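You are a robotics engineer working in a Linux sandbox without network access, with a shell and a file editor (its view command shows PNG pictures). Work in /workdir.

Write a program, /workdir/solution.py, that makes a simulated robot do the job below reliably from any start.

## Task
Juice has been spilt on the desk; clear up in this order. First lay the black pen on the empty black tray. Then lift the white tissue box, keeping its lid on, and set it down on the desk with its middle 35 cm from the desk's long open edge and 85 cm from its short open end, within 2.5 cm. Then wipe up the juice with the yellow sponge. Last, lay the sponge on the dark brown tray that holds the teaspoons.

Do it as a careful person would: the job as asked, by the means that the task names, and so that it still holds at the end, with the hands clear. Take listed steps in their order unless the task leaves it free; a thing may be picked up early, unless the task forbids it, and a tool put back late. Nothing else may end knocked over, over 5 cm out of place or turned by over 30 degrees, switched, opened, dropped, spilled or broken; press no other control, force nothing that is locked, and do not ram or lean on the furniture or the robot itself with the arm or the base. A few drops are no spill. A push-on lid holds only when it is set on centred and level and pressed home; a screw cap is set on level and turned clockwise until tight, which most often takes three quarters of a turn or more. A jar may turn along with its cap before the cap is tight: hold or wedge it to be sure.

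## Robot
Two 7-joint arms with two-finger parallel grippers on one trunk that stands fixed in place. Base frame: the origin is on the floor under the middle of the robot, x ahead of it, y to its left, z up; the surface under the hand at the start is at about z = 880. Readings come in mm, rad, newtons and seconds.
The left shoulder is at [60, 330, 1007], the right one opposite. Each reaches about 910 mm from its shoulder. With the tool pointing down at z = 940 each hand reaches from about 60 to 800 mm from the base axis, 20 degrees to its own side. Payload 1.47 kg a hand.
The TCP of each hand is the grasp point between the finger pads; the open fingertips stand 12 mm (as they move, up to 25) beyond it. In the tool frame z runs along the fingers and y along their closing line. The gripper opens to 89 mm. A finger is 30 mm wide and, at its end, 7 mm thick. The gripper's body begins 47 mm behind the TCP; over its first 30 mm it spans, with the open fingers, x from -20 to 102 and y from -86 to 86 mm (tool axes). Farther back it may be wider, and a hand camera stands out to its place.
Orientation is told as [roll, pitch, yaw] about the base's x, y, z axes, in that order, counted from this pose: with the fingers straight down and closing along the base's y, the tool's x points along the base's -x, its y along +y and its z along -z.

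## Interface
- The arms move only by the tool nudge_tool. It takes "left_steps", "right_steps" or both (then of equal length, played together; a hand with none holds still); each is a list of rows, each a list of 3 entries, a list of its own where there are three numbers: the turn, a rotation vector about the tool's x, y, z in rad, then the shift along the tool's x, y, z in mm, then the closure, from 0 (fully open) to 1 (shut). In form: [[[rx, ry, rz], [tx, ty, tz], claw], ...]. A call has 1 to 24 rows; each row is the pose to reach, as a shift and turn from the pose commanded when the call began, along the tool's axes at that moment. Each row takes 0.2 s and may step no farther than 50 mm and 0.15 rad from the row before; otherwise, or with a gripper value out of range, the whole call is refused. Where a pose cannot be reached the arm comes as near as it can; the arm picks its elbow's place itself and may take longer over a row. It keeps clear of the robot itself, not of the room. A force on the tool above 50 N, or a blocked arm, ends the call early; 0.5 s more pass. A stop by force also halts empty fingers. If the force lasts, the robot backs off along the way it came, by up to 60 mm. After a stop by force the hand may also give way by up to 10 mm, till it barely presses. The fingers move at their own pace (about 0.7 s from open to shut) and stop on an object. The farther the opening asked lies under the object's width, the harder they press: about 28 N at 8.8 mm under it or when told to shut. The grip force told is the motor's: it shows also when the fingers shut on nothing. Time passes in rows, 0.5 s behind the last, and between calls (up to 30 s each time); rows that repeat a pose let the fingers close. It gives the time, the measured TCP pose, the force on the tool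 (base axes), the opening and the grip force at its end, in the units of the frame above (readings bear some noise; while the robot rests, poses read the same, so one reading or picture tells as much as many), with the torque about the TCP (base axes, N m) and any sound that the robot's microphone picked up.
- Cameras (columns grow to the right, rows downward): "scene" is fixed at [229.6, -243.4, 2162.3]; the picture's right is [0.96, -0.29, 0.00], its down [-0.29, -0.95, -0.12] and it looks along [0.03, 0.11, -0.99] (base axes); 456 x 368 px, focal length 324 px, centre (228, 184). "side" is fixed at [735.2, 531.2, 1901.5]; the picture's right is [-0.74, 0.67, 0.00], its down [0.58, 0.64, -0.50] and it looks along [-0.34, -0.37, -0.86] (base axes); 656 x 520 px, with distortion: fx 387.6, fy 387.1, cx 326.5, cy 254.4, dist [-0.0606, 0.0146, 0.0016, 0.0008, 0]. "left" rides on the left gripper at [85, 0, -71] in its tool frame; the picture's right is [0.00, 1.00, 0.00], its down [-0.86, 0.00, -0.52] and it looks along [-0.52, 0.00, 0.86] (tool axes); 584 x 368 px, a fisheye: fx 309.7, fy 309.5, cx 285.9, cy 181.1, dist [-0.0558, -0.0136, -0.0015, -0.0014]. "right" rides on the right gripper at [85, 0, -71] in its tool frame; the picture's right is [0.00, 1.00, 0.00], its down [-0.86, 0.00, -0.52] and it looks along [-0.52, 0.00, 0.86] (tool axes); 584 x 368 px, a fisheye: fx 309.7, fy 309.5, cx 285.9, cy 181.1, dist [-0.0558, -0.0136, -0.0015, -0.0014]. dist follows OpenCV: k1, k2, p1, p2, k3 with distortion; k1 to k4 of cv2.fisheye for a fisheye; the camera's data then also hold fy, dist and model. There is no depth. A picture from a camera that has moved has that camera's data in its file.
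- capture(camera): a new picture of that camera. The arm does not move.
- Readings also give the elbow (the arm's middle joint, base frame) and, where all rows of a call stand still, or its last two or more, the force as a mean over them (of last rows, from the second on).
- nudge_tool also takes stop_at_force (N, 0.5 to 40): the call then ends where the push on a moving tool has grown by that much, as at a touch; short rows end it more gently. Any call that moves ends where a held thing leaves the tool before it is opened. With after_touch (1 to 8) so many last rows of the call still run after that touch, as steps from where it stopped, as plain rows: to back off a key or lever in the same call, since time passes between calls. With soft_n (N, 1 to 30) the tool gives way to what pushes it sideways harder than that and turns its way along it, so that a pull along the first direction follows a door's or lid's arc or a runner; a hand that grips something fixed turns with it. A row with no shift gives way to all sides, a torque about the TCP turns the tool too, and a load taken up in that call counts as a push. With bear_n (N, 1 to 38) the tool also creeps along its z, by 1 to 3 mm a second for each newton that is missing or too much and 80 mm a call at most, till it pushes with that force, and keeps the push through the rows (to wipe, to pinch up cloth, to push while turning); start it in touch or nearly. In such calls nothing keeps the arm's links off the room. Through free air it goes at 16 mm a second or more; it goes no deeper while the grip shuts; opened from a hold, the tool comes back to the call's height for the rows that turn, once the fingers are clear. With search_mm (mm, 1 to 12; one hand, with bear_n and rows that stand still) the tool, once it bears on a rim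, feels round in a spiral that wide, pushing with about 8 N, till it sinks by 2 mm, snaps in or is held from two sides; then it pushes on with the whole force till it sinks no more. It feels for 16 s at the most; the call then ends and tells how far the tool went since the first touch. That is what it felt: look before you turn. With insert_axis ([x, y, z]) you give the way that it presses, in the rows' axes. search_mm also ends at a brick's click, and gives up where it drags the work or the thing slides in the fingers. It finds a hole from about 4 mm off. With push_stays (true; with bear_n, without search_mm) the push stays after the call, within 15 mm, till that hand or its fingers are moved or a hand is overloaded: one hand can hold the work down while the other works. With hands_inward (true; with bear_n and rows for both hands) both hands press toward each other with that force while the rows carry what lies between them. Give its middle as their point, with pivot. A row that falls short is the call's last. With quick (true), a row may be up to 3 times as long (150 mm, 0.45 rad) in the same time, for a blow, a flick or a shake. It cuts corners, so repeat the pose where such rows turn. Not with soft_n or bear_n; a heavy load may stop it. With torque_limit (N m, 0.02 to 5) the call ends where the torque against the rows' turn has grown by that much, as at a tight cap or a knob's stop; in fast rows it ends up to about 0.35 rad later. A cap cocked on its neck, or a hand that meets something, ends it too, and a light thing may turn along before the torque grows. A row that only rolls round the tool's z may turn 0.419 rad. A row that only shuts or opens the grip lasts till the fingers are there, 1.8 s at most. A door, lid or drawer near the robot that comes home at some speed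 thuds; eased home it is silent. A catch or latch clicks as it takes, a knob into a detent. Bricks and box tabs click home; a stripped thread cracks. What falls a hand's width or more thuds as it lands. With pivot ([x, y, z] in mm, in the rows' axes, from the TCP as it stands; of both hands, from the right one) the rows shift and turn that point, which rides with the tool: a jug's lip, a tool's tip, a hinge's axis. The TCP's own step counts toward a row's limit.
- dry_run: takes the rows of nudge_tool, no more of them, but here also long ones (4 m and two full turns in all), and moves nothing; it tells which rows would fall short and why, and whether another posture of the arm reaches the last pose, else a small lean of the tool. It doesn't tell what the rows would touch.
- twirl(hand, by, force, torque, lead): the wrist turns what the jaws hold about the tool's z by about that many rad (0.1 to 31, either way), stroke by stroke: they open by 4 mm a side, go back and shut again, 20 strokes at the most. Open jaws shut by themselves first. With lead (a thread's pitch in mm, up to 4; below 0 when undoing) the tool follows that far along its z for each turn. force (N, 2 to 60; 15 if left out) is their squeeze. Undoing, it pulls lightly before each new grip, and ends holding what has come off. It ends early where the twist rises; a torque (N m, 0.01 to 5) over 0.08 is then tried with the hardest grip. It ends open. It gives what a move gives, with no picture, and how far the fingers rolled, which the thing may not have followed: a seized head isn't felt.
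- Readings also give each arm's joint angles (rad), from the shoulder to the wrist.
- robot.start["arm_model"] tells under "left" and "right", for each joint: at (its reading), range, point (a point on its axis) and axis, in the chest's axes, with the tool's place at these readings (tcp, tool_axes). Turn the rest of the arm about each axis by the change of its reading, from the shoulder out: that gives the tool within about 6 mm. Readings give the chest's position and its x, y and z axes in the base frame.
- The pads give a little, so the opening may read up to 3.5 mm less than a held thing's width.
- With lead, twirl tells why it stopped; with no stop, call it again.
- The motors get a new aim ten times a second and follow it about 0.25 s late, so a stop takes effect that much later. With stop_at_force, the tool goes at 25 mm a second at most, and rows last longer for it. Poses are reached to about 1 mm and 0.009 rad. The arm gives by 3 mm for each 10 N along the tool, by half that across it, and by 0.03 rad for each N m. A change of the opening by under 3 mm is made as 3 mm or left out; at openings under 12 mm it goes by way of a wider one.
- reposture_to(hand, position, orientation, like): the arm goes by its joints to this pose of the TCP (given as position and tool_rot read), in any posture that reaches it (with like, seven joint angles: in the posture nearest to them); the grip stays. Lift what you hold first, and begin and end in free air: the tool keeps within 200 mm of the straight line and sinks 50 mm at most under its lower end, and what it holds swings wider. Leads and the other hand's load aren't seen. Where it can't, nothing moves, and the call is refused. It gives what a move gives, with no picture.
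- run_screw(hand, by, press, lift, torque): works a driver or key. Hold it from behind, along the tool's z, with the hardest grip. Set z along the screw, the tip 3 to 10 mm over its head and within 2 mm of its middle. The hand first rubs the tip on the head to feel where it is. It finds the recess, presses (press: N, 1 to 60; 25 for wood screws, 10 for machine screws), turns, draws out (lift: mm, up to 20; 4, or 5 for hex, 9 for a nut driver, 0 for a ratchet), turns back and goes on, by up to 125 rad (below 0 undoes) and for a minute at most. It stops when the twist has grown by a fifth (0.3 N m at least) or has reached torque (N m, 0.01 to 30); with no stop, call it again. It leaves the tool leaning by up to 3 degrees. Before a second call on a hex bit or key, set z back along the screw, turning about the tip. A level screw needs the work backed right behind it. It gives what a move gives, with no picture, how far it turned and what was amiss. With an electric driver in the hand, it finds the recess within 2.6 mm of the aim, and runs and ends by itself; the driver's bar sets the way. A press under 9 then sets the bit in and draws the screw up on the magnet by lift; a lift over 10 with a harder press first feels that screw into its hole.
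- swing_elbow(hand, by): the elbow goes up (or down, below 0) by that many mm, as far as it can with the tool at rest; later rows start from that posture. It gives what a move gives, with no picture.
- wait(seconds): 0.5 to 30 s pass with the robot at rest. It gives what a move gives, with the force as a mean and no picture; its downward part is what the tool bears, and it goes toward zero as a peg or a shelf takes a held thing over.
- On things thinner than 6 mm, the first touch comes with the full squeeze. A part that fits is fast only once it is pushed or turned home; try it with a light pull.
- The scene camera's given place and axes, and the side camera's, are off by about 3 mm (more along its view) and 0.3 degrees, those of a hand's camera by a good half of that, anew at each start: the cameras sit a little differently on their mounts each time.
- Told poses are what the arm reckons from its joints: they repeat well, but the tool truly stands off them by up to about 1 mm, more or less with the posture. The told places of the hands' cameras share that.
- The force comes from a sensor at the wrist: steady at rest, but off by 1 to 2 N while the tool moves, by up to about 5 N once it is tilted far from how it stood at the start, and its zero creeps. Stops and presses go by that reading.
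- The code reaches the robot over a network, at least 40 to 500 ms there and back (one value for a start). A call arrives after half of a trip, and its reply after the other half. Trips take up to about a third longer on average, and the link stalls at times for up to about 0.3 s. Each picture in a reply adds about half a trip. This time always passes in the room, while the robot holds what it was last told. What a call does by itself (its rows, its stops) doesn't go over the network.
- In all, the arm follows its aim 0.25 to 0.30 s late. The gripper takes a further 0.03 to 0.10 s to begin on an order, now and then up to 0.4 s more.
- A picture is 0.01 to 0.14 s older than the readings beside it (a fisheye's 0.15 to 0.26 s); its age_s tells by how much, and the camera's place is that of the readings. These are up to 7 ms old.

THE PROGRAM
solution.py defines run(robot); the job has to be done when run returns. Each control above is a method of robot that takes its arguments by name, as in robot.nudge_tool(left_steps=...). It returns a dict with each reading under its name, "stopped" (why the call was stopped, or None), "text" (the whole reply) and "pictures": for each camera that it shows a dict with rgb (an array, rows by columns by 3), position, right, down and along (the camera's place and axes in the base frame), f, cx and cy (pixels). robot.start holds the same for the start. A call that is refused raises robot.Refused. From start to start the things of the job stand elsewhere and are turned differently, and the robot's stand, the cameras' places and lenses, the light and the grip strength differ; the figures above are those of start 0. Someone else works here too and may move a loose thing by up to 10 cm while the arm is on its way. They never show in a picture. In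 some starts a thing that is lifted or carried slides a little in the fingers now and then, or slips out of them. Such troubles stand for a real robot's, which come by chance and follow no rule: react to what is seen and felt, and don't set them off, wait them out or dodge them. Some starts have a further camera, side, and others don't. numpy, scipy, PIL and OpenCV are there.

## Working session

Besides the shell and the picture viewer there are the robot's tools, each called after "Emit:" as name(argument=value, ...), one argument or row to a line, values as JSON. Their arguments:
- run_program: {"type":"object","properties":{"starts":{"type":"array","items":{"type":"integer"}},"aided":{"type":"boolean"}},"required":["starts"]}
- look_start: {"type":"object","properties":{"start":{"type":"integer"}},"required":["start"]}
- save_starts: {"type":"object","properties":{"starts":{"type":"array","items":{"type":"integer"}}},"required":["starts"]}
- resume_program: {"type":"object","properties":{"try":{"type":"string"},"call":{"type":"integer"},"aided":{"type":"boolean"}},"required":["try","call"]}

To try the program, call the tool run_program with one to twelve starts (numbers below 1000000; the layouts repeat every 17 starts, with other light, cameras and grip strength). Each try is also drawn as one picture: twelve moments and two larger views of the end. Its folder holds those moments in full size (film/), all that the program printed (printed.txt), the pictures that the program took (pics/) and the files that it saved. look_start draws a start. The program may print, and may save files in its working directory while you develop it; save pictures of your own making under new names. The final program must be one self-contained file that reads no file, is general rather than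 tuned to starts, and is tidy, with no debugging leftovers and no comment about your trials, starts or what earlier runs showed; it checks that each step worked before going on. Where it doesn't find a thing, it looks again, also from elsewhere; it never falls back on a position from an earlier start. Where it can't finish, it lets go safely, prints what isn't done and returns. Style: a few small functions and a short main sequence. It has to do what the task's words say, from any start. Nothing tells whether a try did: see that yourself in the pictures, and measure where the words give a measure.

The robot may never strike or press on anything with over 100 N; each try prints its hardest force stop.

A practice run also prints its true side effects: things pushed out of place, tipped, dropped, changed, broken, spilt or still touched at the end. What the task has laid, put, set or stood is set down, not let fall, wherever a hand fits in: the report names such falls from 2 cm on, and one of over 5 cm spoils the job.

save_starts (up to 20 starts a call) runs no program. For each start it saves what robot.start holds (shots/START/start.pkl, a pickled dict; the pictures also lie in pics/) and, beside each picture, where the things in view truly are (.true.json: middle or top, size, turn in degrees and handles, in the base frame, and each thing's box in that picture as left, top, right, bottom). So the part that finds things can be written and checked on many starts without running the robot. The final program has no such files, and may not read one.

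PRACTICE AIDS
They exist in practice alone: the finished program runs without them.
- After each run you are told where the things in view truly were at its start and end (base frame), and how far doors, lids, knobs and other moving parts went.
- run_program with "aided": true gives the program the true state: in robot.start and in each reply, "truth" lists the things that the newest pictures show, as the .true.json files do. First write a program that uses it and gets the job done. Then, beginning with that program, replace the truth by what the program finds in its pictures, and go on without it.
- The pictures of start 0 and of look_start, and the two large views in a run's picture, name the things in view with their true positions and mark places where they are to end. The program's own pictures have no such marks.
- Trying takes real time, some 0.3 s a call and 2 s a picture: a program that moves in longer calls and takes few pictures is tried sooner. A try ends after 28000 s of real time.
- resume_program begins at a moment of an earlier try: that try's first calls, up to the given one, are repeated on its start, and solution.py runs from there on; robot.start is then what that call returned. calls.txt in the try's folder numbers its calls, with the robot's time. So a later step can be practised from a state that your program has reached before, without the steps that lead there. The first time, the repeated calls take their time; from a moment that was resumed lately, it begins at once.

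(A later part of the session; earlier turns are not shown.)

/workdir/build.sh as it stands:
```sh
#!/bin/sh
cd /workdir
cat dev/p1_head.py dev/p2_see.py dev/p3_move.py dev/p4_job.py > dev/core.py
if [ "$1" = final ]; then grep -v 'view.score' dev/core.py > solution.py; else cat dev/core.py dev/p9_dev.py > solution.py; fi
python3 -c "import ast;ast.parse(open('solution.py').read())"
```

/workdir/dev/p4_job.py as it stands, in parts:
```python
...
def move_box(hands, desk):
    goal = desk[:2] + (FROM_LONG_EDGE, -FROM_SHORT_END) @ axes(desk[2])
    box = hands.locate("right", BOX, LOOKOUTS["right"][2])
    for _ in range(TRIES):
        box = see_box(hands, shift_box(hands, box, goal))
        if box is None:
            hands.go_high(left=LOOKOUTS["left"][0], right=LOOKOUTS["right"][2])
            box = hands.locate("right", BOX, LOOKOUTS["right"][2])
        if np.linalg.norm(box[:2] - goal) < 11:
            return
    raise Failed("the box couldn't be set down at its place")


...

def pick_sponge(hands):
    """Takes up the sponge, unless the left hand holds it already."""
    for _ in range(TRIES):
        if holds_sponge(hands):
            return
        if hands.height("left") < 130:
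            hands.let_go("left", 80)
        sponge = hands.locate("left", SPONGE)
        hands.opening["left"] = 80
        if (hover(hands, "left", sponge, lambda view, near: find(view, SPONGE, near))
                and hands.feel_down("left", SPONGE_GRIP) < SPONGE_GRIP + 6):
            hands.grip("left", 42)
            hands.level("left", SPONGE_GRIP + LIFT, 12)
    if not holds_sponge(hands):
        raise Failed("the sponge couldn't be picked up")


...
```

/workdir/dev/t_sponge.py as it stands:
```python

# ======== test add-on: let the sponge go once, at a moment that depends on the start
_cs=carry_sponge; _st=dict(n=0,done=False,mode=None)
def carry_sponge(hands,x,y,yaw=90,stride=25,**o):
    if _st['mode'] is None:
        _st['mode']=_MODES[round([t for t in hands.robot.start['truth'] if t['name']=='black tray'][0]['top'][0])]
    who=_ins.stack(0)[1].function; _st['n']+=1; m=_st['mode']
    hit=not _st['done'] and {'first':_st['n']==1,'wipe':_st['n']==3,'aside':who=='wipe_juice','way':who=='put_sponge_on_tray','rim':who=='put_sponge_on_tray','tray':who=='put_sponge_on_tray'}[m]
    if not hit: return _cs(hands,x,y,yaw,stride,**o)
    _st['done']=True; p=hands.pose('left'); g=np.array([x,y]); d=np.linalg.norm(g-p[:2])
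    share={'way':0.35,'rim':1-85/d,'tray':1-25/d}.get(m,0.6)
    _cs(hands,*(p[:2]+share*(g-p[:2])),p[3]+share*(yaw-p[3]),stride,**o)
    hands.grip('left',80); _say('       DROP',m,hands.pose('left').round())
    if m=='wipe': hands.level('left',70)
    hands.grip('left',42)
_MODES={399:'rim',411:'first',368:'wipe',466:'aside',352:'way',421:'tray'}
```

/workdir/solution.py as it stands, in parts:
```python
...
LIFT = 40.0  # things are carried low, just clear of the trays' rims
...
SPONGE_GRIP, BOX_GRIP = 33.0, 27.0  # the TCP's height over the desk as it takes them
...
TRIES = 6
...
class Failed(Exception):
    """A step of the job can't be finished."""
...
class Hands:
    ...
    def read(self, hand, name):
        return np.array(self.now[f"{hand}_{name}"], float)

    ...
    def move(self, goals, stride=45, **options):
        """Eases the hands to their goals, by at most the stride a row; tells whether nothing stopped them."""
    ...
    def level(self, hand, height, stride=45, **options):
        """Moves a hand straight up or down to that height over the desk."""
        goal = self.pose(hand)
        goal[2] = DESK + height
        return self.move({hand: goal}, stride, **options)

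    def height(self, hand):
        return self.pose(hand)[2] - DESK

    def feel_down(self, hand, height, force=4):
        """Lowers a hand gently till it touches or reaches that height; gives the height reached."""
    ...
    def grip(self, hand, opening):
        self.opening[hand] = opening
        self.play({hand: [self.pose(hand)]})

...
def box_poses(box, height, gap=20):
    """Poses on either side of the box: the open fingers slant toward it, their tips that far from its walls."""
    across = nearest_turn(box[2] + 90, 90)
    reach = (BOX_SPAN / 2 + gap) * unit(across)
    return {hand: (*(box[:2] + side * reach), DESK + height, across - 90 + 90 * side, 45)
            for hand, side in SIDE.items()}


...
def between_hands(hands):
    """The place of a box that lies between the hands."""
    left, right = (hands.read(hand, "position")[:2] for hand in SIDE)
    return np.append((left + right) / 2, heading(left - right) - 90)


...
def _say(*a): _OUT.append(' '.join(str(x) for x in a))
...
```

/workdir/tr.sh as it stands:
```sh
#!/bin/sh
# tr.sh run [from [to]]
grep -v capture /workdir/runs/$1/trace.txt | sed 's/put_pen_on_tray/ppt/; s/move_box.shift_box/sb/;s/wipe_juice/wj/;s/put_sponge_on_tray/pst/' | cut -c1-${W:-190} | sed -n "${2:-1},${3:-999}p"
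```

Emit:
run_program(
  starts=[15,16,0,1,2,3],
  aided=true,
)

```text
start 15: the program ran to its end; ended at 199 s after 109 calls; force stops 0; side effects: tea stick was pushed out of place; picture: runs/016_start15/film.png
truly, at the start (base frame, mm): pen middle [299.0, -225.0, 885.0], turned -150.0 degrees; black tray top [399.0, -484.0, 884.0], turned -88.0 degrees; tissue box middle [410.0, 0.0, 907.0], turned 180.0 degrees; desk top top [591.0, -78.0, 880.0], turned 180.0 degrees; sponge middle [400.0, 300.0, 895.0]; brown tray top [715.0, 240.0, 884.0], turned 180.0 degrees; tissue box lid middle [410.0, 0.0, 935.0], turned 180.0 degrees; tissue middle [410.0, 0.0, 930.0], its own corners [[505.0, 46.0, 930.0], [315.0, 46.0, 930.0], [315.0, -46.0, 930.0], [505.0, -46.0, 930.0]], 100% lying open; serving tray middle [399.0, -484.0, 889.0], turned -88.0 degrees; teaspoon middle [703.0, 240.0, 891.0], turned -90.0 degrees
truly, at the end (base frame, mm): pen middle [399.0, -485.0, 888.0], turned -149.0 degrees; black tray top [399.0, -484.0, 884.0], turned -88.0 degrees; tissue box middle [586.0, -131.0, 907.0], turned 178.0 degrees; desk top top [591.0, -78.0, 880.0], turned 180.0 degrees; sponge middle [622.0, 178.0, 899.0]; brown tray top [725.0, 238.0, 884.0], turned 180.0 degrees; serving tray middle [399.0, -484.0, 889.0], turned -88.0 degrees; kettle lid middle [681.0, 564.0, 1095.0], turned to -0.0 degrees (shut 0.0, open 82.0); tissue box lid middle [586.0, -131.0, 935.0], turned 178.0 degrees; tissue middle [586.0, -132.0, 930.0], its own corners [[682.0, -88.0, 930.0], [492.0, -83.0, 930.0], [490.0, -175.0, 930.0], [680.0, -180.0, 930.0]], 100% lying open; kettle switch middle [584.0, 512.0, 918.0], turned to 0.0 degrees (shut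 0.0, open 14.0)
truly, parts that move: kettle lid turns from 0 (shut) to 82 (open) degrees: -0 at the start, -0 to -0 on the way, -0 at the end; kettle switch turns from 0 (shut) to 14 (open) degrees: 0 at the start, 0 to 0 on the way, 0 at the end; socket switch turns from -7 (shut) to 7 (open) degrees: -7 at the start, -7 to -7 on the way, -7 at the end; spray bottle trigger turns from 0 (shut) to 20 (open) degrees: -0 at the start, -0 to -0 on the way, -0 at the end

start 16: the program ran to its end; ended at 195 s after 105 calls; force stops 0; side effects: none; picture: runs/016_start16/film.png
truly, at the start (base frame, mm): pen middle [308.0, -326.0, 885.0], turned 150.0 degrees; black tray top [411.0, -519.0, 884.0], turned 180.0 degrees; tissue box middle [360.0, 0.0, 907.0], turned 180.0 degrees; desk top top [541.0, -78.0, 880.0], turned 180.0 degrees; sponge middle [350.0, 300.0, 895.0]; brown tray top [665.0, 240.0, 884.0], turned 180.0 degrees; tissue box lid middle [360.0, 0.0, 935.0], turned 180.0 degrees; tissue middle [360.0, 0.0, 930.0], its own corners [[455.0, 46.0, 930.0], [265.0, 46.0, 930.0], [265.0, -46.0, 930.0], [455.0, -46.0, 930.0]], 100% lying open; teaspoon middle [653.0, 240.0, 891.0], turned -90.0 degrees; serving tray middle [411.0, -519.0, 889.0], turned 180.0 degrees; tea tray middle [665.0, 240.0, 889.0], turned 180.0 degrees
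truly, at the end (base frame, mm): pen middle [401.0, -514.0, 889.0], turned 146.0 degrees; black tray top [411.0, -519.0, 884.0], turned 180.0 degrees; tissue box middle [533.0, -130.0, 907.0], turned 178.0 degrees; desk top top [541.0, -78.0, 880.0], turned 180.0 degrees; sponge middle [574.0, 189.0, 899.0]; brown tray top [665.0, 240.0, 884.0], turned 180.0 degrees; kettle lid middle [631.0, 564.0, 1095.0], turned to -0.0 degrees (shut 0.0, open 82.0); tissue box lid middle [533.0, -130.0, 935.0], turned 178.0 degrees; tissue middle [532.0, -131.0, 930.0], its own corners [[628.0, -88.0, 930.0], [439.0, -81.0, 930.0], [435.0, -173.0, 930.0], [625.0, -180.0, 930.0]], 100% lying open; kettle switch middle [534.0, 512.0, 918.0], turned to 0.0 degrees (shut 0.0, open 14.0); serving tray middle [411.0, -519.0, 889.0], turned 180.0 degrees; lid middle [750.0, -420.0, 1090.0], turned 180.0 degrees; kettle middle [630.0, 536.0, 994.0], turned -90.0 degrees
truly, parts that move: kettle lid turns from 0 (shut) to 82 (open) degrees: -0 at the start, -0 to -0 on the way, -0 at the end; kettle switch turns from 0 (shut) to 14 (open) degrees: 0 at the start, 0 to 0 on the way, 0 at the end; socket switch turns from -7 (shut) to 7 (open) degrees: -7 at the start, -7 to -7 on the way, -7 at the end; spray bottle trigger turns from 0 (shut) to 20 (open) degrees: -0 at the start, -0 to -0 on the way, -0 at the end

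start 0: the program ran to its end; ended at 203 s after 108 calls; force stops 0; side effects: none; picture: runs/016_start0/film.png
truly, at the start (base frame, mm): pen middle [199.0, -202.0, 885.0], turned 94.0 degrees; black tray top [368.0, -488.0, 884.0], turned 171.0 degrees; tissue box middle [360.0, 0.0, 907.0], turned 180.0 degrees; desk top top [541.0, -78.0, 880.0], turned 180.0 degrees; sponge middle [350.0, 300.0, 895.0]; brown tray top [665.0, 240.0, 884.0], turned 180.0 degrees; tissue box lid middle [360.0, 0.0, 935.0], turned 180.0 degrees; tissue middle [360.0, 0.0, 930.0], its own corners [[455.0, 46.0, 930.0], [265.0, 46.0, 930.0], [265.0, -46.0, 930.0], [455.0, -46.0, 930.0]], 100% lying open; serving tray middle [368.0, -488.0, 889.0], turned 171.0 degrees; teaspoon middle [653.0, 240.0, 891.0], turned -90.0 degrees; coaster middle [710.0, 15.0, 883.0], turned -165.0 degrees
truly, at the end (base frame, mm): pen middle [370.0, -486.0, 889.0], turned 94.0 degrees; black tray top [368.0, -488.0, 884.0], turned 171.0 degrees; tissue box middle [527.0, -134.0, 907.0], turned 179.0 degrees; desk top top [541.0, -78.0, 880.0], turned 180.0 degrees; sponge middle [571.0, 183.0, 899.0]; brown tray top [665.0, 240.0, 884.0], turned 180.0 degrees; kettle lid middle [631.0, 564.0, 1095.0], turned to -0.0 degrees (shut 0.0, open 82.0); tissue box lid middle [527.0, -134.0, 935.0], turned 179.0 degrees; tissue middle [527.0, -135.0, 930.0], its own corners [[622.0, -90.0, 930.0], [432.0, -87.0, 930.0], [431.0, -179.0, 930.0], [621.0, -182.0, 930.0]], 100% lying open; kettle switch middle [534.0, 512.0, 918.0], turned to 0.0 degrees (shut 0.0, open 14.0); serving tray middle [368.0, -488.0, 889.0], turned 171.0 degrees; lid middle [750.0, -420.0, 1090.0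], turned 180.0 degrees; kettle middle [630.0, 536.0, 994.0], turned -90.0 degrees
truly, parts that move: kettle lid turns from 0 (shut) to 82 (open) degrees: -0 at the start, -0 to -0 on the way, -0 at the end; kettle switch turns from 0 (shut) to 14 (open) degrees: 0 at the start, 0 to 0 on the way, 0 at the end; socket switch turns from -7 (shut) to 7 (open) degrees: -7 at the start, -7 to -7 on the way, -7 at the end; spray bottle trigger turns from 0 (shut) to 20 (open) degrees: -0 at the start, -0 to -0 on the way, -0 at the end

start 1: the program ran to its end; ended at 261 s after 130 calls; force stops 0; side effects: none; picture: runs/016_start1/film.png
truly, at the start (base frame, mm): pen middle [351.0, -161.0, 885.0], turned 83.0 degrees; black tray top [466.0, -502.0, 884.0], turned 27.0 degrees; tissue box middle [410.0, 0.0, 907.0], turned 180.0 degrees; desk top top [591.0, -78.0, 880.0], turned 180.0 degrees; sponge middle [400.0, 300.0, 895.0]; brown tray top [715.0, 240.0, 884.0], turned 180.0 degrees; tissue box lid middle [410.0, 0.0, 935.0], turned 180.0 degrees; tissue middle [410.0, 0.0, 930.0], its own corners [[505.0, 46.0, 930.0], [315.0, 46.0, 930.0], [315.0, -46.0, 930.0], [505.0, -46.0, 930.0]], 100% lying open; teaspoon middle [703.0, 240.0, 891.0], turned -90.0 degrees
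truly, at the end (base frame, mm): pen middle [461.0, -495.0, 889.0], turned 88.0 degrees; black tray top [466.0, -502.0, 884.0], turned 27.0 degrees; tissue box middle [586.0, -135.0, 907.0], turned -180.0 degrees; desk top top [591.0, -78.0, 880.0], turned 180.0 degrees; sponge middle [625.0, 198.0, 899.0]; brown tray top [715.0, 240.0, 884.0], turned 180.0 degrees; kettle lid middle [681.0, 564.0, 1095.0], turned to -0.0 degrees (shut 0.0, open 82.0); tissue box lid middle [586.0, -135.0, 935.0], turned -180.0 degrees; tissue middle [585.0, -136.0, 930.0], its own corners [[680.0, -90.0, 930.0], [490.0, -90.0, 930.0], [491.0, -182.0, 930.0], [680.0, -182.0, 930.0]], 100% lying open; serving tray middle [466.0, -502.0, 889.0], turned 27.0 degrees; kettle switch middle [584.0, 512.0, 918.0], turned to 0.0 degrees (shut 0.0, open 14.0)
truly, parts that move: kettle lid turns from 0 (shut) to 82 (open) degrees: -0 at the start, -0 to -0 on the way, -0 at the end; kettle switch turns from 0 (shut) to 14 (open) degrees: 0 at the start, 0 to 0 on the way, 0 at the end; socket switch turns from -7 (shut) to 7 (open) degrees: -7 at the start, -7 to -7 on the way, -7 at the end; spray bottle trigger turns from 0 (shut) to 20 (open) degrees: -0 at the start, -0 to -0 on the way, -0 at the end

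start 2: the program ran to its end; ended at 202 s after 107 calls; force stops 0; side effects: none; picture: runs/016_start2/film.png
truly, at the start (base frame, mm): pen middle [284.0, -106.0, 885.0], turned -87.0 degrees; black tray top [352.0, -527.0, 884.0], turned 45.0 degrees; tissue box middle [360.0, 50.0, 907.0], turned 180.0 degrees; desk top top [541.0, -28.0, 880.0], turned 180.0 degrees; sponge middle [350.0, 350.0, 895.0]; brown tray top [665.0, 290.0, 884.0], turned 180.0 degrees; tissue box lid middle [360.0, 50.0, 935.0], turned 180.0 degrees; tissue middle [360.0, 50.0, 930.0], its own corners [[455.0, 96.0, 930.0], [265.0, 96.0, 930.0], [265.0, 4.0, 930.0], [455.0, 4.0, 930.0]], 100% lying open; teaspoon middle [653.0, 290.0, 891.0], turned -90.0 degrees; tea tray middle [665.0, 290.0, 889.0], turned 180.0 degrees; teaspoon middle [685.0, 290.0, 891.0], turned -90.0 degrees
truly, at the end (base frame, mm): pen middle [351.0, -526.0, 889.0], turned -88.0 degrees; black tray top [352.0, -527.0, 884.0], turned 45.0 degrees; tissue box middle [529.0, -89.0, 907.0], turned 178.0 degrees; desk top top [541.0, -28.0, 880.0], turned 180.0 degrees; sponge middle [573.0, 238.0, 899.0]; brown tray top [665.0, 290.0, 884.0], turned 180.0 degrees; tissue box lid middle [529.0, -89.0, 935.0], turned 178.0 degrees; kettle lid middle [631.0, 614.0, 1095.0], turned to -0.0 degrees (shut 0.0, open 82.0); tissue middle [528.0, -90.0, 930.0], its own corners [[625.0, -47.0, 930.0], [435.0, -41.0, 930.0], [432.0, -133.0, 930.0], [622.0, -139.0, 930.0]], 100% lying open; lid middle [750.0, -370.0, 1090.0], turned 180.0 degrees; serving tray middle [352.0, -527.0, 889.0], turned 45.0 degrees; kettle switch middle [534.0, 562.0, 918.0], turned to 0.0 degrees (shut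 0.0, open 14.0)
truly, parts that move: kettle lid turns from 0 (shut) to 82 (open) degrees: -0 at the start, -0 to -0 on the way, -0 at the end; kettle switch turns from 0 (shut) to 14 (open) degrees: 0 at the start, 0 to 0 on the way, 0 at the end; socket switch turns from -7 (shut) to 7 (open) degrees: -7 at the start, -7 to -7 on the way, -7 at the end; spray bottle trigger turns from 0 (shut) to 20 (open) degrees: -0 at the start, -0 to -0 on the way, -0 at the end

start 3: the program ran to its end; ended at 172 s after 89 calls; force stops 0; side effects: none; picture: runs/016_start3/film.png
truly, at the start (base frame, mm): pen middle [249.0, -174.0, 885.0], turned 74.0 degrees; black tray top [421.0, -539.0, 884.0], turned 7.0 degrees; tissue box middle [360.0, 0.0, 907.0], turned 180.0 degrees; desk top top [541.0, -78.0, 880.0], turned 180.0 degrees; sponge middle [350.0, 300.0, 895.0]; brown tray top [665.0, 240.0, 884.0], turned 180.0 degrees; tissue box lid middle [360.0, 0.0, 935.0], turned 180.0 degrees; tissue middle [360.0, 0.0, 930.0], its own corners [[455.0, 46.0, 930.0], [265.0, 46.0, 930.0], [265.0, -46.0, 930.0], [455.0, -46.0, 930.0]], 100% lying open; teaspoon middle [653.0, 240.0, 891.0], turned -90.0 degrees
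truly, at the end (base frame, mm): pen middle [424.0, -529.0, 889.0], turned 73.0 degrees; black tray top [421.0, -539.0, 884.0], turned 7.0 degrees; tissue box middle [532.0, -136.0, 907.0], turned 180.0 degrees; desk top top [541.0, -78.0, 880.0], turned 180.0 degrees; sponge middle [550.0, 200.0, 899.0]; brown tray top [665.0, 240.0, 884.0], turned 180.0 degrees; kettle lid middle [631.0, 564.0, 1095.0], turned to -0.0 degrees (shut 0.0, open 82.0); tissue box lid middle [532.0, -136.0, 935.0], turned 180.0 degrees; tissue middle [532.0, -136.0, 930.0], its own corners [[627.0, -90.0, 930.0], [437.0, -90.0, 930.0], [437.0, -182.0, 930.0], [627.0, -182.0, 930.0]], 100% lying open; kettle switch middle [534.0, 512.0, 918.0], turned to 0.0 degrees (shut 0.0, open 14.0); lid middle [750.0, -420.0, 1090.0], turned 180.0 degrees; kettle middle [630.0, 536.0, 994.0], turned -90.0 degrees; serving tray middle [421.0, -539.0, 889.0], turned 7.0 degrees
truly, parts that move: kettle lid turns from 0 (shut) to 82 (open) degrees: -0 at the start, -0 to -0 on the way, -0 at the end; kettle switch turns from 0 (shut) to 14 (open) degrees: 0 at the start, 0 to 0 on the way, 0 at the end; dryer mains switch turns from -7 (shut) to 7 (open) degrees: -7 at the start, -7 to -7 on the way, -7 at the end; socket switch turns from -7 (shut) to 7 (open) degrees: -7 at the start, -7 to -7 on the way, -7 at the end; middle drawer slides from 0 (shut) to 370 (open) mm: 0 at the start, 0 to 0 on the way, 0 at the end; spray bottle trigger turns from 0 (shut) to 20 (open) degrees: -0 at the start, -0 to -0 on the way, -0 at the end
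```

```bash
cd /workdir && W=230 ./tr.sh 016_start15 | sed -n '/DROP/,$p' | cut -c1-230; cat runs/016_start15/printed.txt; python3 summ.py 016; cat lv.py | head -20
```

```text
       DROP rim [554. 232. 949.  90.  -0.]
84 t159.4 pst/carry_sponge/grip L [554.2, 232.5, 949.1] 90,0 F[0.0, 0.0, 0.3] w42.2/0.0 e1290 
85 t160.4 pst/let_go/grip L [554.1, 232.4, 949.0] 90,0 F[0.1, 0.2, 0.2] w78.1/0.0 e1291 
86 t162.1 pst/let_go L [554.1, 232.5, 1030.0] 90,0 F[-0.1, 0.1, 0.2] w78.1/0.0 e1295 
87 t164.3 pst/go_high L [480.4, 170.4, 1245.3] 90,15 F[0.4, 0.4, 0.2] w88.8/0.1 e1300 
       find [723.3, 240.5, 0.0] score 0.774 brown tray true [715.0, 240.0, 884.0] 180.0
       find_brown_tray [[723.3, 240.5, 0.0], [629.3, 174.5, 90.0]] score 0.774 
       find [564.4, 238.8, 85.0] score 0.937 sponge true [562.0, 234.0, 907.0] 
90 t168.8 pick_sponge/go_high L [369.7, 340.2, 1244.3] 25,15 F[-0.1, 0.0, -0.1] w88.8/0.1 e1304 
       find [574.2, 236.7, 106.0] score 0.781 sponge true [562.0, 234.0, 907.0] 
92 t173.5 pst/pick_sponge L [574.2, 235.9, 1039.1] 106,0 F[-0.2, 0.5, 0.2] w79.9/0.1 e1288 
       find [564.0, 239.9, 83.0] score 0.938 sponge true [562.0, 234.0, 907.0] 
94 t175.3 pst/pick_sponge L [563.9, 240.8, 1040.3] 83,0 F[-0.1, 0.3, 0.1] w79.9/0.0 e1292 
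       find [564.0, 239.9, 82.0] score 0.938 sponge true [562.0, 234.0, 907.0] 
96 t176.7 pst/pick_sponge L [564.1, 240.1, 970.6] 82,0 F[-0.1, 0.2, 0.5] w79.9/0.1 e1290 
       find [564.5, 242.9, 81.0] score 0.901 sponge true [562.0, 234.0, 907.0] 
98 t177.7 pst/pick_sponge L [564.4, 242.5, 969.4] 81,0 F[0.0, 0.3, 0.3] w79.9/0.0 e1290 
99 t181.7 pst/pick_sponge/feel_down L [564.5, 242.3, 913.1] 81,0 F[0.2, 0.3, 0.4] w79.9/0.1 e1285 
100 t183.5 pst/pick_sponge/grip L [563.9, 242.5, 914.3] 81,0 F[-1.8, 0.6, 2.4] w43.7/7.9 e1285 
101 t185.1 pst/pick_sponge L [564.5, 242.4, 952.2] 81,0 F[0.1, 0.3, -0.1] w42.9/5.7 e1288 
102 t186.8 pst/carry_sponge/carry_sponge L [625.6, 187.3, 951.8] 90,0 F[0.0, 0.4, 0.2] w42.9/5.8 e1257 
103 t189.6 pst/feel_down L [626.6, 187.4, 916.7] 90,0 F[-0.1, 0.4, 0.7] w42.9/5.4 e1252 
104 t190.6 pst/let_go/grip L [626.2, 187.5, 916.2] 90,0 F[0.2, 0.4, 0.4] w78.1/0.1 e1253 
105 t192.6 pst/let_go L [626.0, 187.7, 1030.0] 90,0 F[0.0, 0.2, 0.0] w78.1/0.1 e1259 
106 t195.0 pst/go_high L [480.3, 169.6, 1245.4] 90,15 F[0.4, 0.0, 0.0] w88.8/0.1 e1300 
       find [731.8, 240.3, 0.0] score 0.737 brown tray true [725.0, 238.0, 884.0] 180.0
       find_brown_tray [[731.8, 240.3, 0.0], [645.8, 208.3, 90.0]] score 0.737 
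       find [625.3, 180.0, 92.0] score 0.946 sponge true [622.0, 178.0, 899.0] 
109 t199.2 stand_clear/go_high L [369.6, 340.0, 1245.6] 25,15 F[0.2, 0.1, -0.2] w88.8/0.0 e1304 R [369.9, -300.8, 1244.7] -15,15 F[0.7, 0.1, 0.2] w88.8/0.0 e1304 
016/0 pick 1 box 1 sp 2 wipe 2 el 1182 F23 corne1.29 black1.00 pen0.43 near0.73 box0.87 brown0.80 juice0.23 spong0.93   
016/1 pick 2 box 1 sp 2 wipe 2 el 1239 F23 corne1.30 black0.99 pen0.80 near0.63 box0.86 brown0.78 juice0.23 spong0.93   
016/2 pick 1 box 1 sp 2 wipe 1 el 1237 F23 corne1.26 black0.97 pen0.77 near0.67 box0.86 brown0.72 juice0.22 spong0.93   
016/3 pick 1 box 1 sp 1 wipe 1 el 1237 F22 corne1.34 black0.99 pen0.61 near0.68 box0.85 brown0.81 juice0.23 spong0.94   
016/15 pick 1 box 1 sp 2 wipe 1 el 1236 F23 corne1.31 black0.99 pen0.86 near0.76 box0.85 brown0.74 juice0.23 spong0.78   
016/16 pick 1 box 1 sp 2 wipe 1 el 1244 F23 corne1.32 black0.99 pen0.79 near0.75 box0.84 brown0.81 juice0.22 spong0.93  ['stopped in row 4 (right hand): the held thing left the tool; the commanded pose is now the'] 
# lv.py OUT COLS GAIN run:n ...  -> montage of logged captures
import sys,pickle,cv2,numpy as np
ims=[]
for a in sys.argv[4:]:
    r,ns=a.split(':'); log=pickle.load(open(f'runs/{r}/log.pkl','rb'))
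    for n in ns.split(','):
        e=[e for e in log if e['n']==int(n)][0]
        im=np.clip(e['pic']['rgb'][...,::-1]*float(sys.argv[3]),0,255).astype(np.uint8).copy()
        cv2.putText(im,f"{r}:{n} {e['cam']}",(5,15),0,0.5,(0,255,255),1); ims.append(im)
c=int(sys.argv[2])
while len(ims)%c: ims.append(np.zeros_like(ims[0]))
cv2.imwrite(sys.argv[1],np.vstack([np.hstack(ims[i:i+c]) for i in range(0,len(ims),c)]))
```

View /workdir/runs/016_start15/film.png

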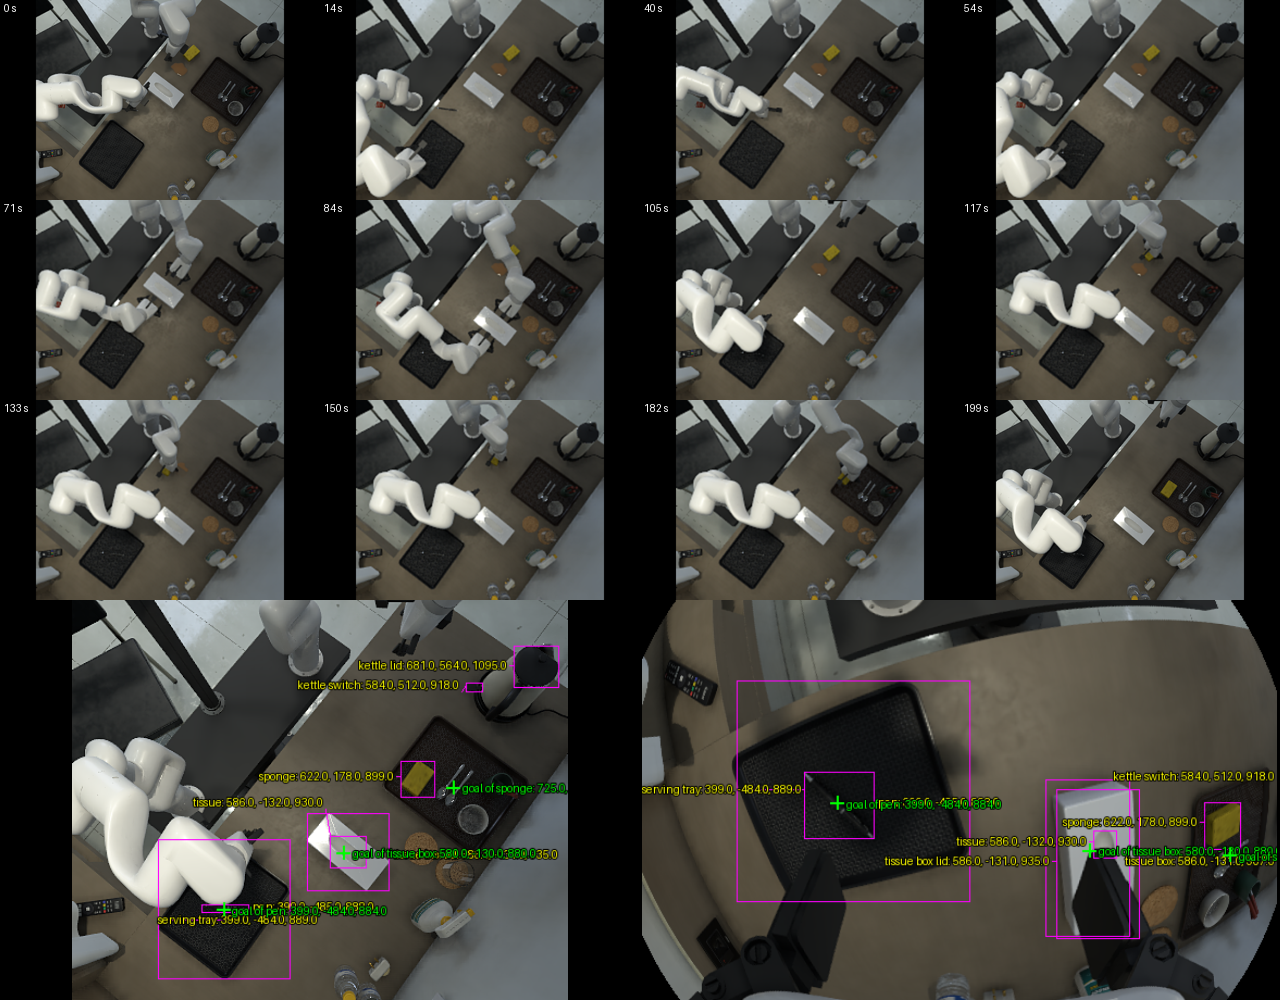

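```bash
cd /workdir && python3 - <<'E'
p='dev/p4_job.py'; s=open(p).read()
s=s.replace('''def pick_sponge(hands):
    """Takes up the sponge, unless the left hand holds it already."""''','''def pick_sponge(hands, height=SPONGE_GRIP):
    """Takes up the sponge, unless the left hand holds it already."""''')
s=s.replace('''                and hands.feel_down("left", SPONGE_GRIP) < SPONGE_GRIP + 6):
            hands.grip("left", 42)
            hands.level("left", SPONGE_GRIP + LIFT, 12)''','''                and hands.feel_down("left", height) < height + 6):
            hands.grip("left", 42)
            hands.level("left", height + LIFT, 12)''')
s=s.replace('''    for _ in range(TRIES):
        pick_sponge(hands)
        carry_sponge(hands, *spot[:2]''','''    for _ in range(TRIES):
        pick_sponge(hands, SPONGE_GRIP + 10)  # if it has slipped, it may lie across the rim
        carry_sponge(hands, *spot[:2]''')
open(p,'w').write(s)
p='dev/t_sponge.py'; s=open(p).read()
s=s.replace("_MODES={399:'rim',411:'first',368:'wipe',466:'aside',352:'way',421:'tray'}","_MODES={399:'rim',411:'rim2',368:'rim3',352:'way'}")
s=s.replace("'tray':who=='put_sponge_on_tray'}[m]","'tray':who=='put_sponge_on_tray'}.get(m,who=='put_sponge_on_tray')").replace("'rim':1-85/d,","'rim':1-85/d,'rim2':1-100/d,'rim3':1-65/d,")
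open(p,'w').write(s)
E
./build.sh && cat dev/t_sponge.py >> solution.py
```

```text
(no output)
```

Emit:
run_program(
  starts=[15,16,0,2],
  aided=true,
)

```text
start 15: the program ran to its end; ended at 199 s after 109 calls; force stops 0; side effects: none; picture: runs/017_start15/film.png
truly, at the start (base frame, mm): pen middle [299.0, -225.0, 885.0], turned -150.0 degrees; black tray top [399.0, -484.0, 884.0], turned -88.0 degrees; tissue box middle [410.0, 0.0, 907.0], turned 180.0 degrees; desk top top [591.0, -78.0, 880.0], turned 180.0 degrees; sponge middle [400.0, 300.0, 895.0]; brown tray top [715.0, 240.0, 884.0], turned 180.0 degrees; tissue box lid middle [410.0, 0.0, 935.0], turned 180.0 degrees; tissue middle [410.0, 0.0, 930.0], its own corners [[505.0, 46.0, 930.0], [315.0, 46.0, 930.0], [315.0, -46.0, 930.0], [505.0, -46.0, 930.0]], 100% lying open; serving tray middle [399.0, -484.0, 889.0], turned -88.0 degrees; teaspoon middle [703.0, 240.0, 891.0], turned -90.0 degrees
truly, at the end (base frame, mm): pen middle [398.0, -482.0, 888.0], turned -150.0 degrees; black tray top [399.0, -484.0, 884.0], turned -88.0 degrees; tissue box middle [587.0, -127.0, 907.0], turned 179.0 degrees; desk top top [591.0, -78.0, 880.0], turned 180.0 degrees; sponge middle [621.0, 178.0, 899.0]; brown tray top [715.0, 240.0, 884.0], turned 180.0 degrees; serving tray middle [399.0, -484.0, 889.0], turned -88.0 degrees; kettle lid middle [681.0, 564.0, 1095.0], turned to -0.0 degrees (shut 0.0, open 82.0); tissue box lid middle [587.0, -127.0, 935.0], turned 179.0 degrees; tissue middle [586.0, -128.0, 930.0], its own corners [[682.0, -84.0, 930.0], [492.0, -80.0, 930.0], [490.0, -172.0, 930.0], [680.0, -176.0, 930.0]], 100% lying open; kettle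 switch middle [584.0, 512.0, 918.0], turned to 0.0 degrees (shut 0.0, open 14.0)
truly, parts that move: kettle lid turns from 0 (shut) to 82 (open) degrees: -0 at the start, -0 to -0 on the way, -0 at the end; kettle switch turns from 0 (shut) to 14 (open) degrees: 0 at the start, 0 to 0 on the way, 0 at the end; socket switch turns from -7 (shut) to 7 (open) degrees: -7 at the start, -7 to -7 on the way, -7 at the end; spray bottle trigger turns from 0 (shut) to 20 (open) degrees: -0 at the start, -0 to -0 on the way, -0 at the end

start 16: the program ran to its end; ended at 200 s after 110 calls; force stops 0; side effects: none; picture: runs/017_start16/film.png
truly, at the start (base frame, mm): pen middle [308.0, -326.0, 885.0], turned 150.0 degrees; black tray top [411.0, -519.0, 884.0], turned 180.0 degrees; tissue box middle [360.0, 0.0, 907.0], turned 180.0 degrees; desk top top [541.0, -78.0, 880.0], turned 180.0 degrees; sponge middle [350.0, 300.0, 895.0]; brown tray top [665.0, 240.0, 884.0], turned 180.0 degrees; tissue box lid middle [360.0, 0.0, 935.0], turned 180.0 degrees; tissue middle [360.0, 0.0, 930.0], its own corners [[455.0, 46.0, 930.0], [265.0, 46.0, 930.0], [265.0, -46.0, 930.0], [455.0, -46.0, 930.0]], 100% lying open; teaspoon middle [653.0, 240.0, 891.0], turned -90.0 degrees; serving tray middle [411.0, -519.0, 889.0], turned 180.0 degrees; tea tray middle [665.0, 240.0, 889.0], turned 180.0 degrees
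truly, at the end (base frame, mm): pen middle [402.0, -513.0, 889.0], turned 149.0 degrees; black tray top [411.0, -519.0, 884.0], turned 180.0 degrees; tissue box middle [535.0, -132.0, 907.0], turned 179.0 degrees; desk top top [541.0, -78.0, 880.0], turned 180.0 degrees; sponge middle [568.0, 171.0, 899.0]; brown tray top [665.0, 240.0, 884.0], turned 180.0 degrees; kettle lid middle [631.0, 564.0, 1095.0], turned to -0.0 degrees (shut 0.0, open 82.0); tissue box lid middle [535.0, -132.0, 935.0], turned 179.0 degrees; tissue middle [535.0, -133.0, 930.0], its own corners [[630.0, -88.0, 930.0], [440.0, -86.0, 930.0], [439.0, -178.0, 930.0], [629.0, -180.0, 930.0]], 100% lying open; kettle switch middle [534.0, 512.0, 918.0], turned to 0.0 degrees (shut 0.0, open 14.0); serving tray middle [411.0, -519.0, 889.0], turned 180.0 degrees; lid middle [750.0, -420.0, 1090.0], turned 180.0 degrees; kettle middle [630.0, 536.0, 994.0], turned -90.0 degrees
truly, parts that move: kettle lid turns from 0 (shut) to 82 (open) degrees: -0 at the start, -0 to -0 on the way, -0 at the end; kettle switch turns from 0 (shut) to 14 (open) degrees: 0 at the start, 0 to 0 on the way, 0 at the end; socket switch turns from -7 (shut) to 7 (open) degrees: -7 at the start, -7 to -7 on the way, -7 at the end; spray bottle trigger turns from 0 (shut) to 20 (open) degrees: -0 at the start, -0 to -0 on the way, -0 at the end

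start 0: the program ran to its end; ended at 198 s after 108 calls; force stops 0; side effects: none; picture: runs/017_start0/film.png
truly, at the start (base frame, mm): pen middle [199.0, -202.0, 885.0], turned 94.0 degrees; black tray top [368.0, -488.0, 884.0], turned 171.0 degrees; tissue box middle [360.0, 0.0, 907.0], turned 180.0 degrees; desk top top [541.0, -78.0, 880.0], turned 180.0 degrees; sponge middle [350.0, 300.0, 895.0]; brown tray top [665.0, 240.0, 884.0], turned 180.0 degrees; tissue box lid middle [360.0, 0.0, 935.0], turned 180.0 degrees; tissue middle [360.0, 0.0, 930.0], its own corners [[455.0, 46.0, 930.0], [265.0, 46.0, 930.0], [265.0, -46.0, 930.0], [455.0, -46.0, 930.0]], 100% lying open; serving tray middle [368.0, -488.0, 889.0], turned 171.0 degrees; teaspoon middle [653.0, 240.0, 891.0], turned -90.0 degrees; coaster middle [710.0, 15.0, 883.0], turned -165.0 degrees
truly, at the end (base frame, mm): pen middle [370.0, -483.0, 888.0], turned 93.0 degrees; black tray top [368.0, -488.0, 884.0], turned 171.0 degrees; tissue box middle [529.0, -133.0, 907.0], turned -180.0 degrees; desk top top [541.0, -78.0, 880.0], turned 180.0 degrees; sponge middle [574.0, 179.0, 899.0]; brown tray top [665.0, 240.0, 884.0], turned 180.0 degrees; kettle lid middle [631.0, 564.0, 1095.0], turned to -0.0 degrees (shut 0.0, open 82.0); tissue box lid middle [529.0, -133.0, 935.0], turned -180.0 degrees; tissue middle [529.0, -134.0, 930.0], its own corners [[624.0, -88.0, 930.0], [434.0, -88.0, 930.0], [434.0, -180.0, 930.0], [624.0, -180.0, 930.0]], 100% lying open; kettle switch middle [534.0, 512.0, 918.0], turned to 0.0 degrees (shut 0.0, open 14.0); serving tray middle [368.0, -488.0, 889.0], turned 171.0 degrees; lid middle [750.0, -420.0, 1090.0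], turned 180.0 degrees; kettle middle [630.0, 536.0, 994.0], turned -90.0 degrees
truly, parts that move: kettle lid turns from 0 (shut) to 82 (open) degrees: -0 at the start, -0 to -0 on the way, -0 at the end; kettle switch turns from 0 (shut) to 14 (open) degrees: 0 at the start, 0 to 0 on the way, 0 at the end; socket switch turns from -7 (shut) to 7 (open) degrees: -7 at the start, -7 to -7 on the way, -7 at the end; spray bottle trigger turns from 0 (shut) to 20 (open) degrees: -0 at the start, -0 to -0 on the way, -0 at the end

start 2: the program ran to its end; ended at 204 s after 109 calls; force stops 0; side effects: none; picture: runs/017_start2/film.png
truly, at the start (base frame, mm): pen middle [284.0, -106.0, 885.0], turned -87.0 degrees; black tray top [352.0, -527.0, 884.0], turned 45.0 degrees; tissue box middle [360.0, 50.0, 907.0], turned 180.0 degrees; desk top top [541.0, -28.0, 880.0], turned 180.0 degrees; sponge middle [350.0, 350.0, 895.0]; brown tray top [665.0, 290.0, 884.0], turned 180.0 degrees; tissue box lid middle [360.0, 50.0, 935.0], turned 180.0 degrees; tissue middle [360.0, 50.0, 930.0], its own corners [[455.0, 96.0, 930.0], [265.0, 96.0, 930.0], [265.0, 4.0, 930.0], [455.0, 4.0, 930.0]], 100% lying open; teaspoon middle [653.0, 290.0, 891.0], turned -90.0 degrees; tea tray middle [665.0, 290.0, 889.0], turned 180.0 degrees; teaspoon middle [685.0, 290.0, 891.0], turned -90.0 degrees
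truly, at the end (base frame, mm): pen middle [346.0, -528.0, 888.0], turned -87.0 degrees; black tray top [352.0, -527.0, 884.0], turned 45.0 degrees; tissue box middle [531.0, -89.0, 907.0], turned 178.0 degrees; desk top top [541.0, -28.0, 880.0], turned 180.0 degrees; sponge middle [574.0, 233.0, 899.0]; brown tray top [665.0, 290.0, 884.0], turned 180.0 degrees; tissue box lid middle [531.0, -89.0, 935.0], turned 178.0 degrees; kettle lid middle [631.0, 614.0, 1095.0], turned to -0.0 degrees (shut 0.0, open 82.0); tissue middle [531.0, -89.0, 930.0], its own corners [[627.0, -45.0, 930.0], [437.0, -41.0, 930.0], [435.0, -133.0, 930.0], [625.0, -137.0, 930.0]], 100% lying open; lid middle [750.0, -370.0, 1090.0], turned 180.0 degrees; serving tray middle [352.0, -527.0, 889.0], turned 45.0 degrees; kettle switch middle [534.0, 562.0, 918.0], turned to 0.0 degrees (shut 0.0, open 14.0)
truly, parts that move: kettle lid turns from 0 (shut) to 82 (open) degrees: -0 at the start, -0 to -0 on the way, -0 at the end; kettle switch turns from 0 (shut) to 14 (open) degrees: 0 at the start, 0 to 0 on the way, 0 at the end; socket switch turns from -7 (shut) to 7 (open) degrees: -7 at the start, -7 to -7 on the way, -7 at the end; spray bottle trigger turns from 0 (shut) to 20 (open) degrees: -0 at the start, -0 to -0 on the way, -0 at the end
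```

```bash
cd /workdir && cat > dev/t_box.py <<'E'

# ======== test add-on: trouble with the box, once
_st=dict(done=False,n=0)
_MODES={399:('drop',3),411:('drop',2),368:('off',(70,0,0)),466:('off',(0,-14,8)),352:('off',(-30,55,0)),421:('off',(40,-85,15))}
def _mode(hands): return _MODES[round([t for t in hands.robot.start['truth'] if t['name']=='black tray'][0]['top'][0])]
_pb=press_box
def press_box(hands,shift=None,stride=14):
    m=_mode(hands); _st['n']+=1
    if m[0]=='drop' and not _st['done'] and _st['n']==m[1]+1:
        _st['done']=True; b=between_hands(hands); h=hands.height('left')
        hands.move(box_poses(b,h,5),6); _say('       DROP'); hands.move(box_poses(b,h,0),6)
    return _pb(hands,shift,stride)
_ci=close_in
def close_in(hands,place,poses,look,heights):
    p=_ci(hands,place,poses,look,heights); m=_mode(hands)
    if poses is box_poses and m[0]=='off' and not _st['done']:
        _st['done']=True; p=p+m[1]; hands.move(poses(p,heights[-1])); _say('       OFF',m[1])
    return p
def wipe_juice(hands): raise Failed('test ends')
E
./build.sh && cat dev/t_box.py >> solution.py
```

```text
(no output)
```

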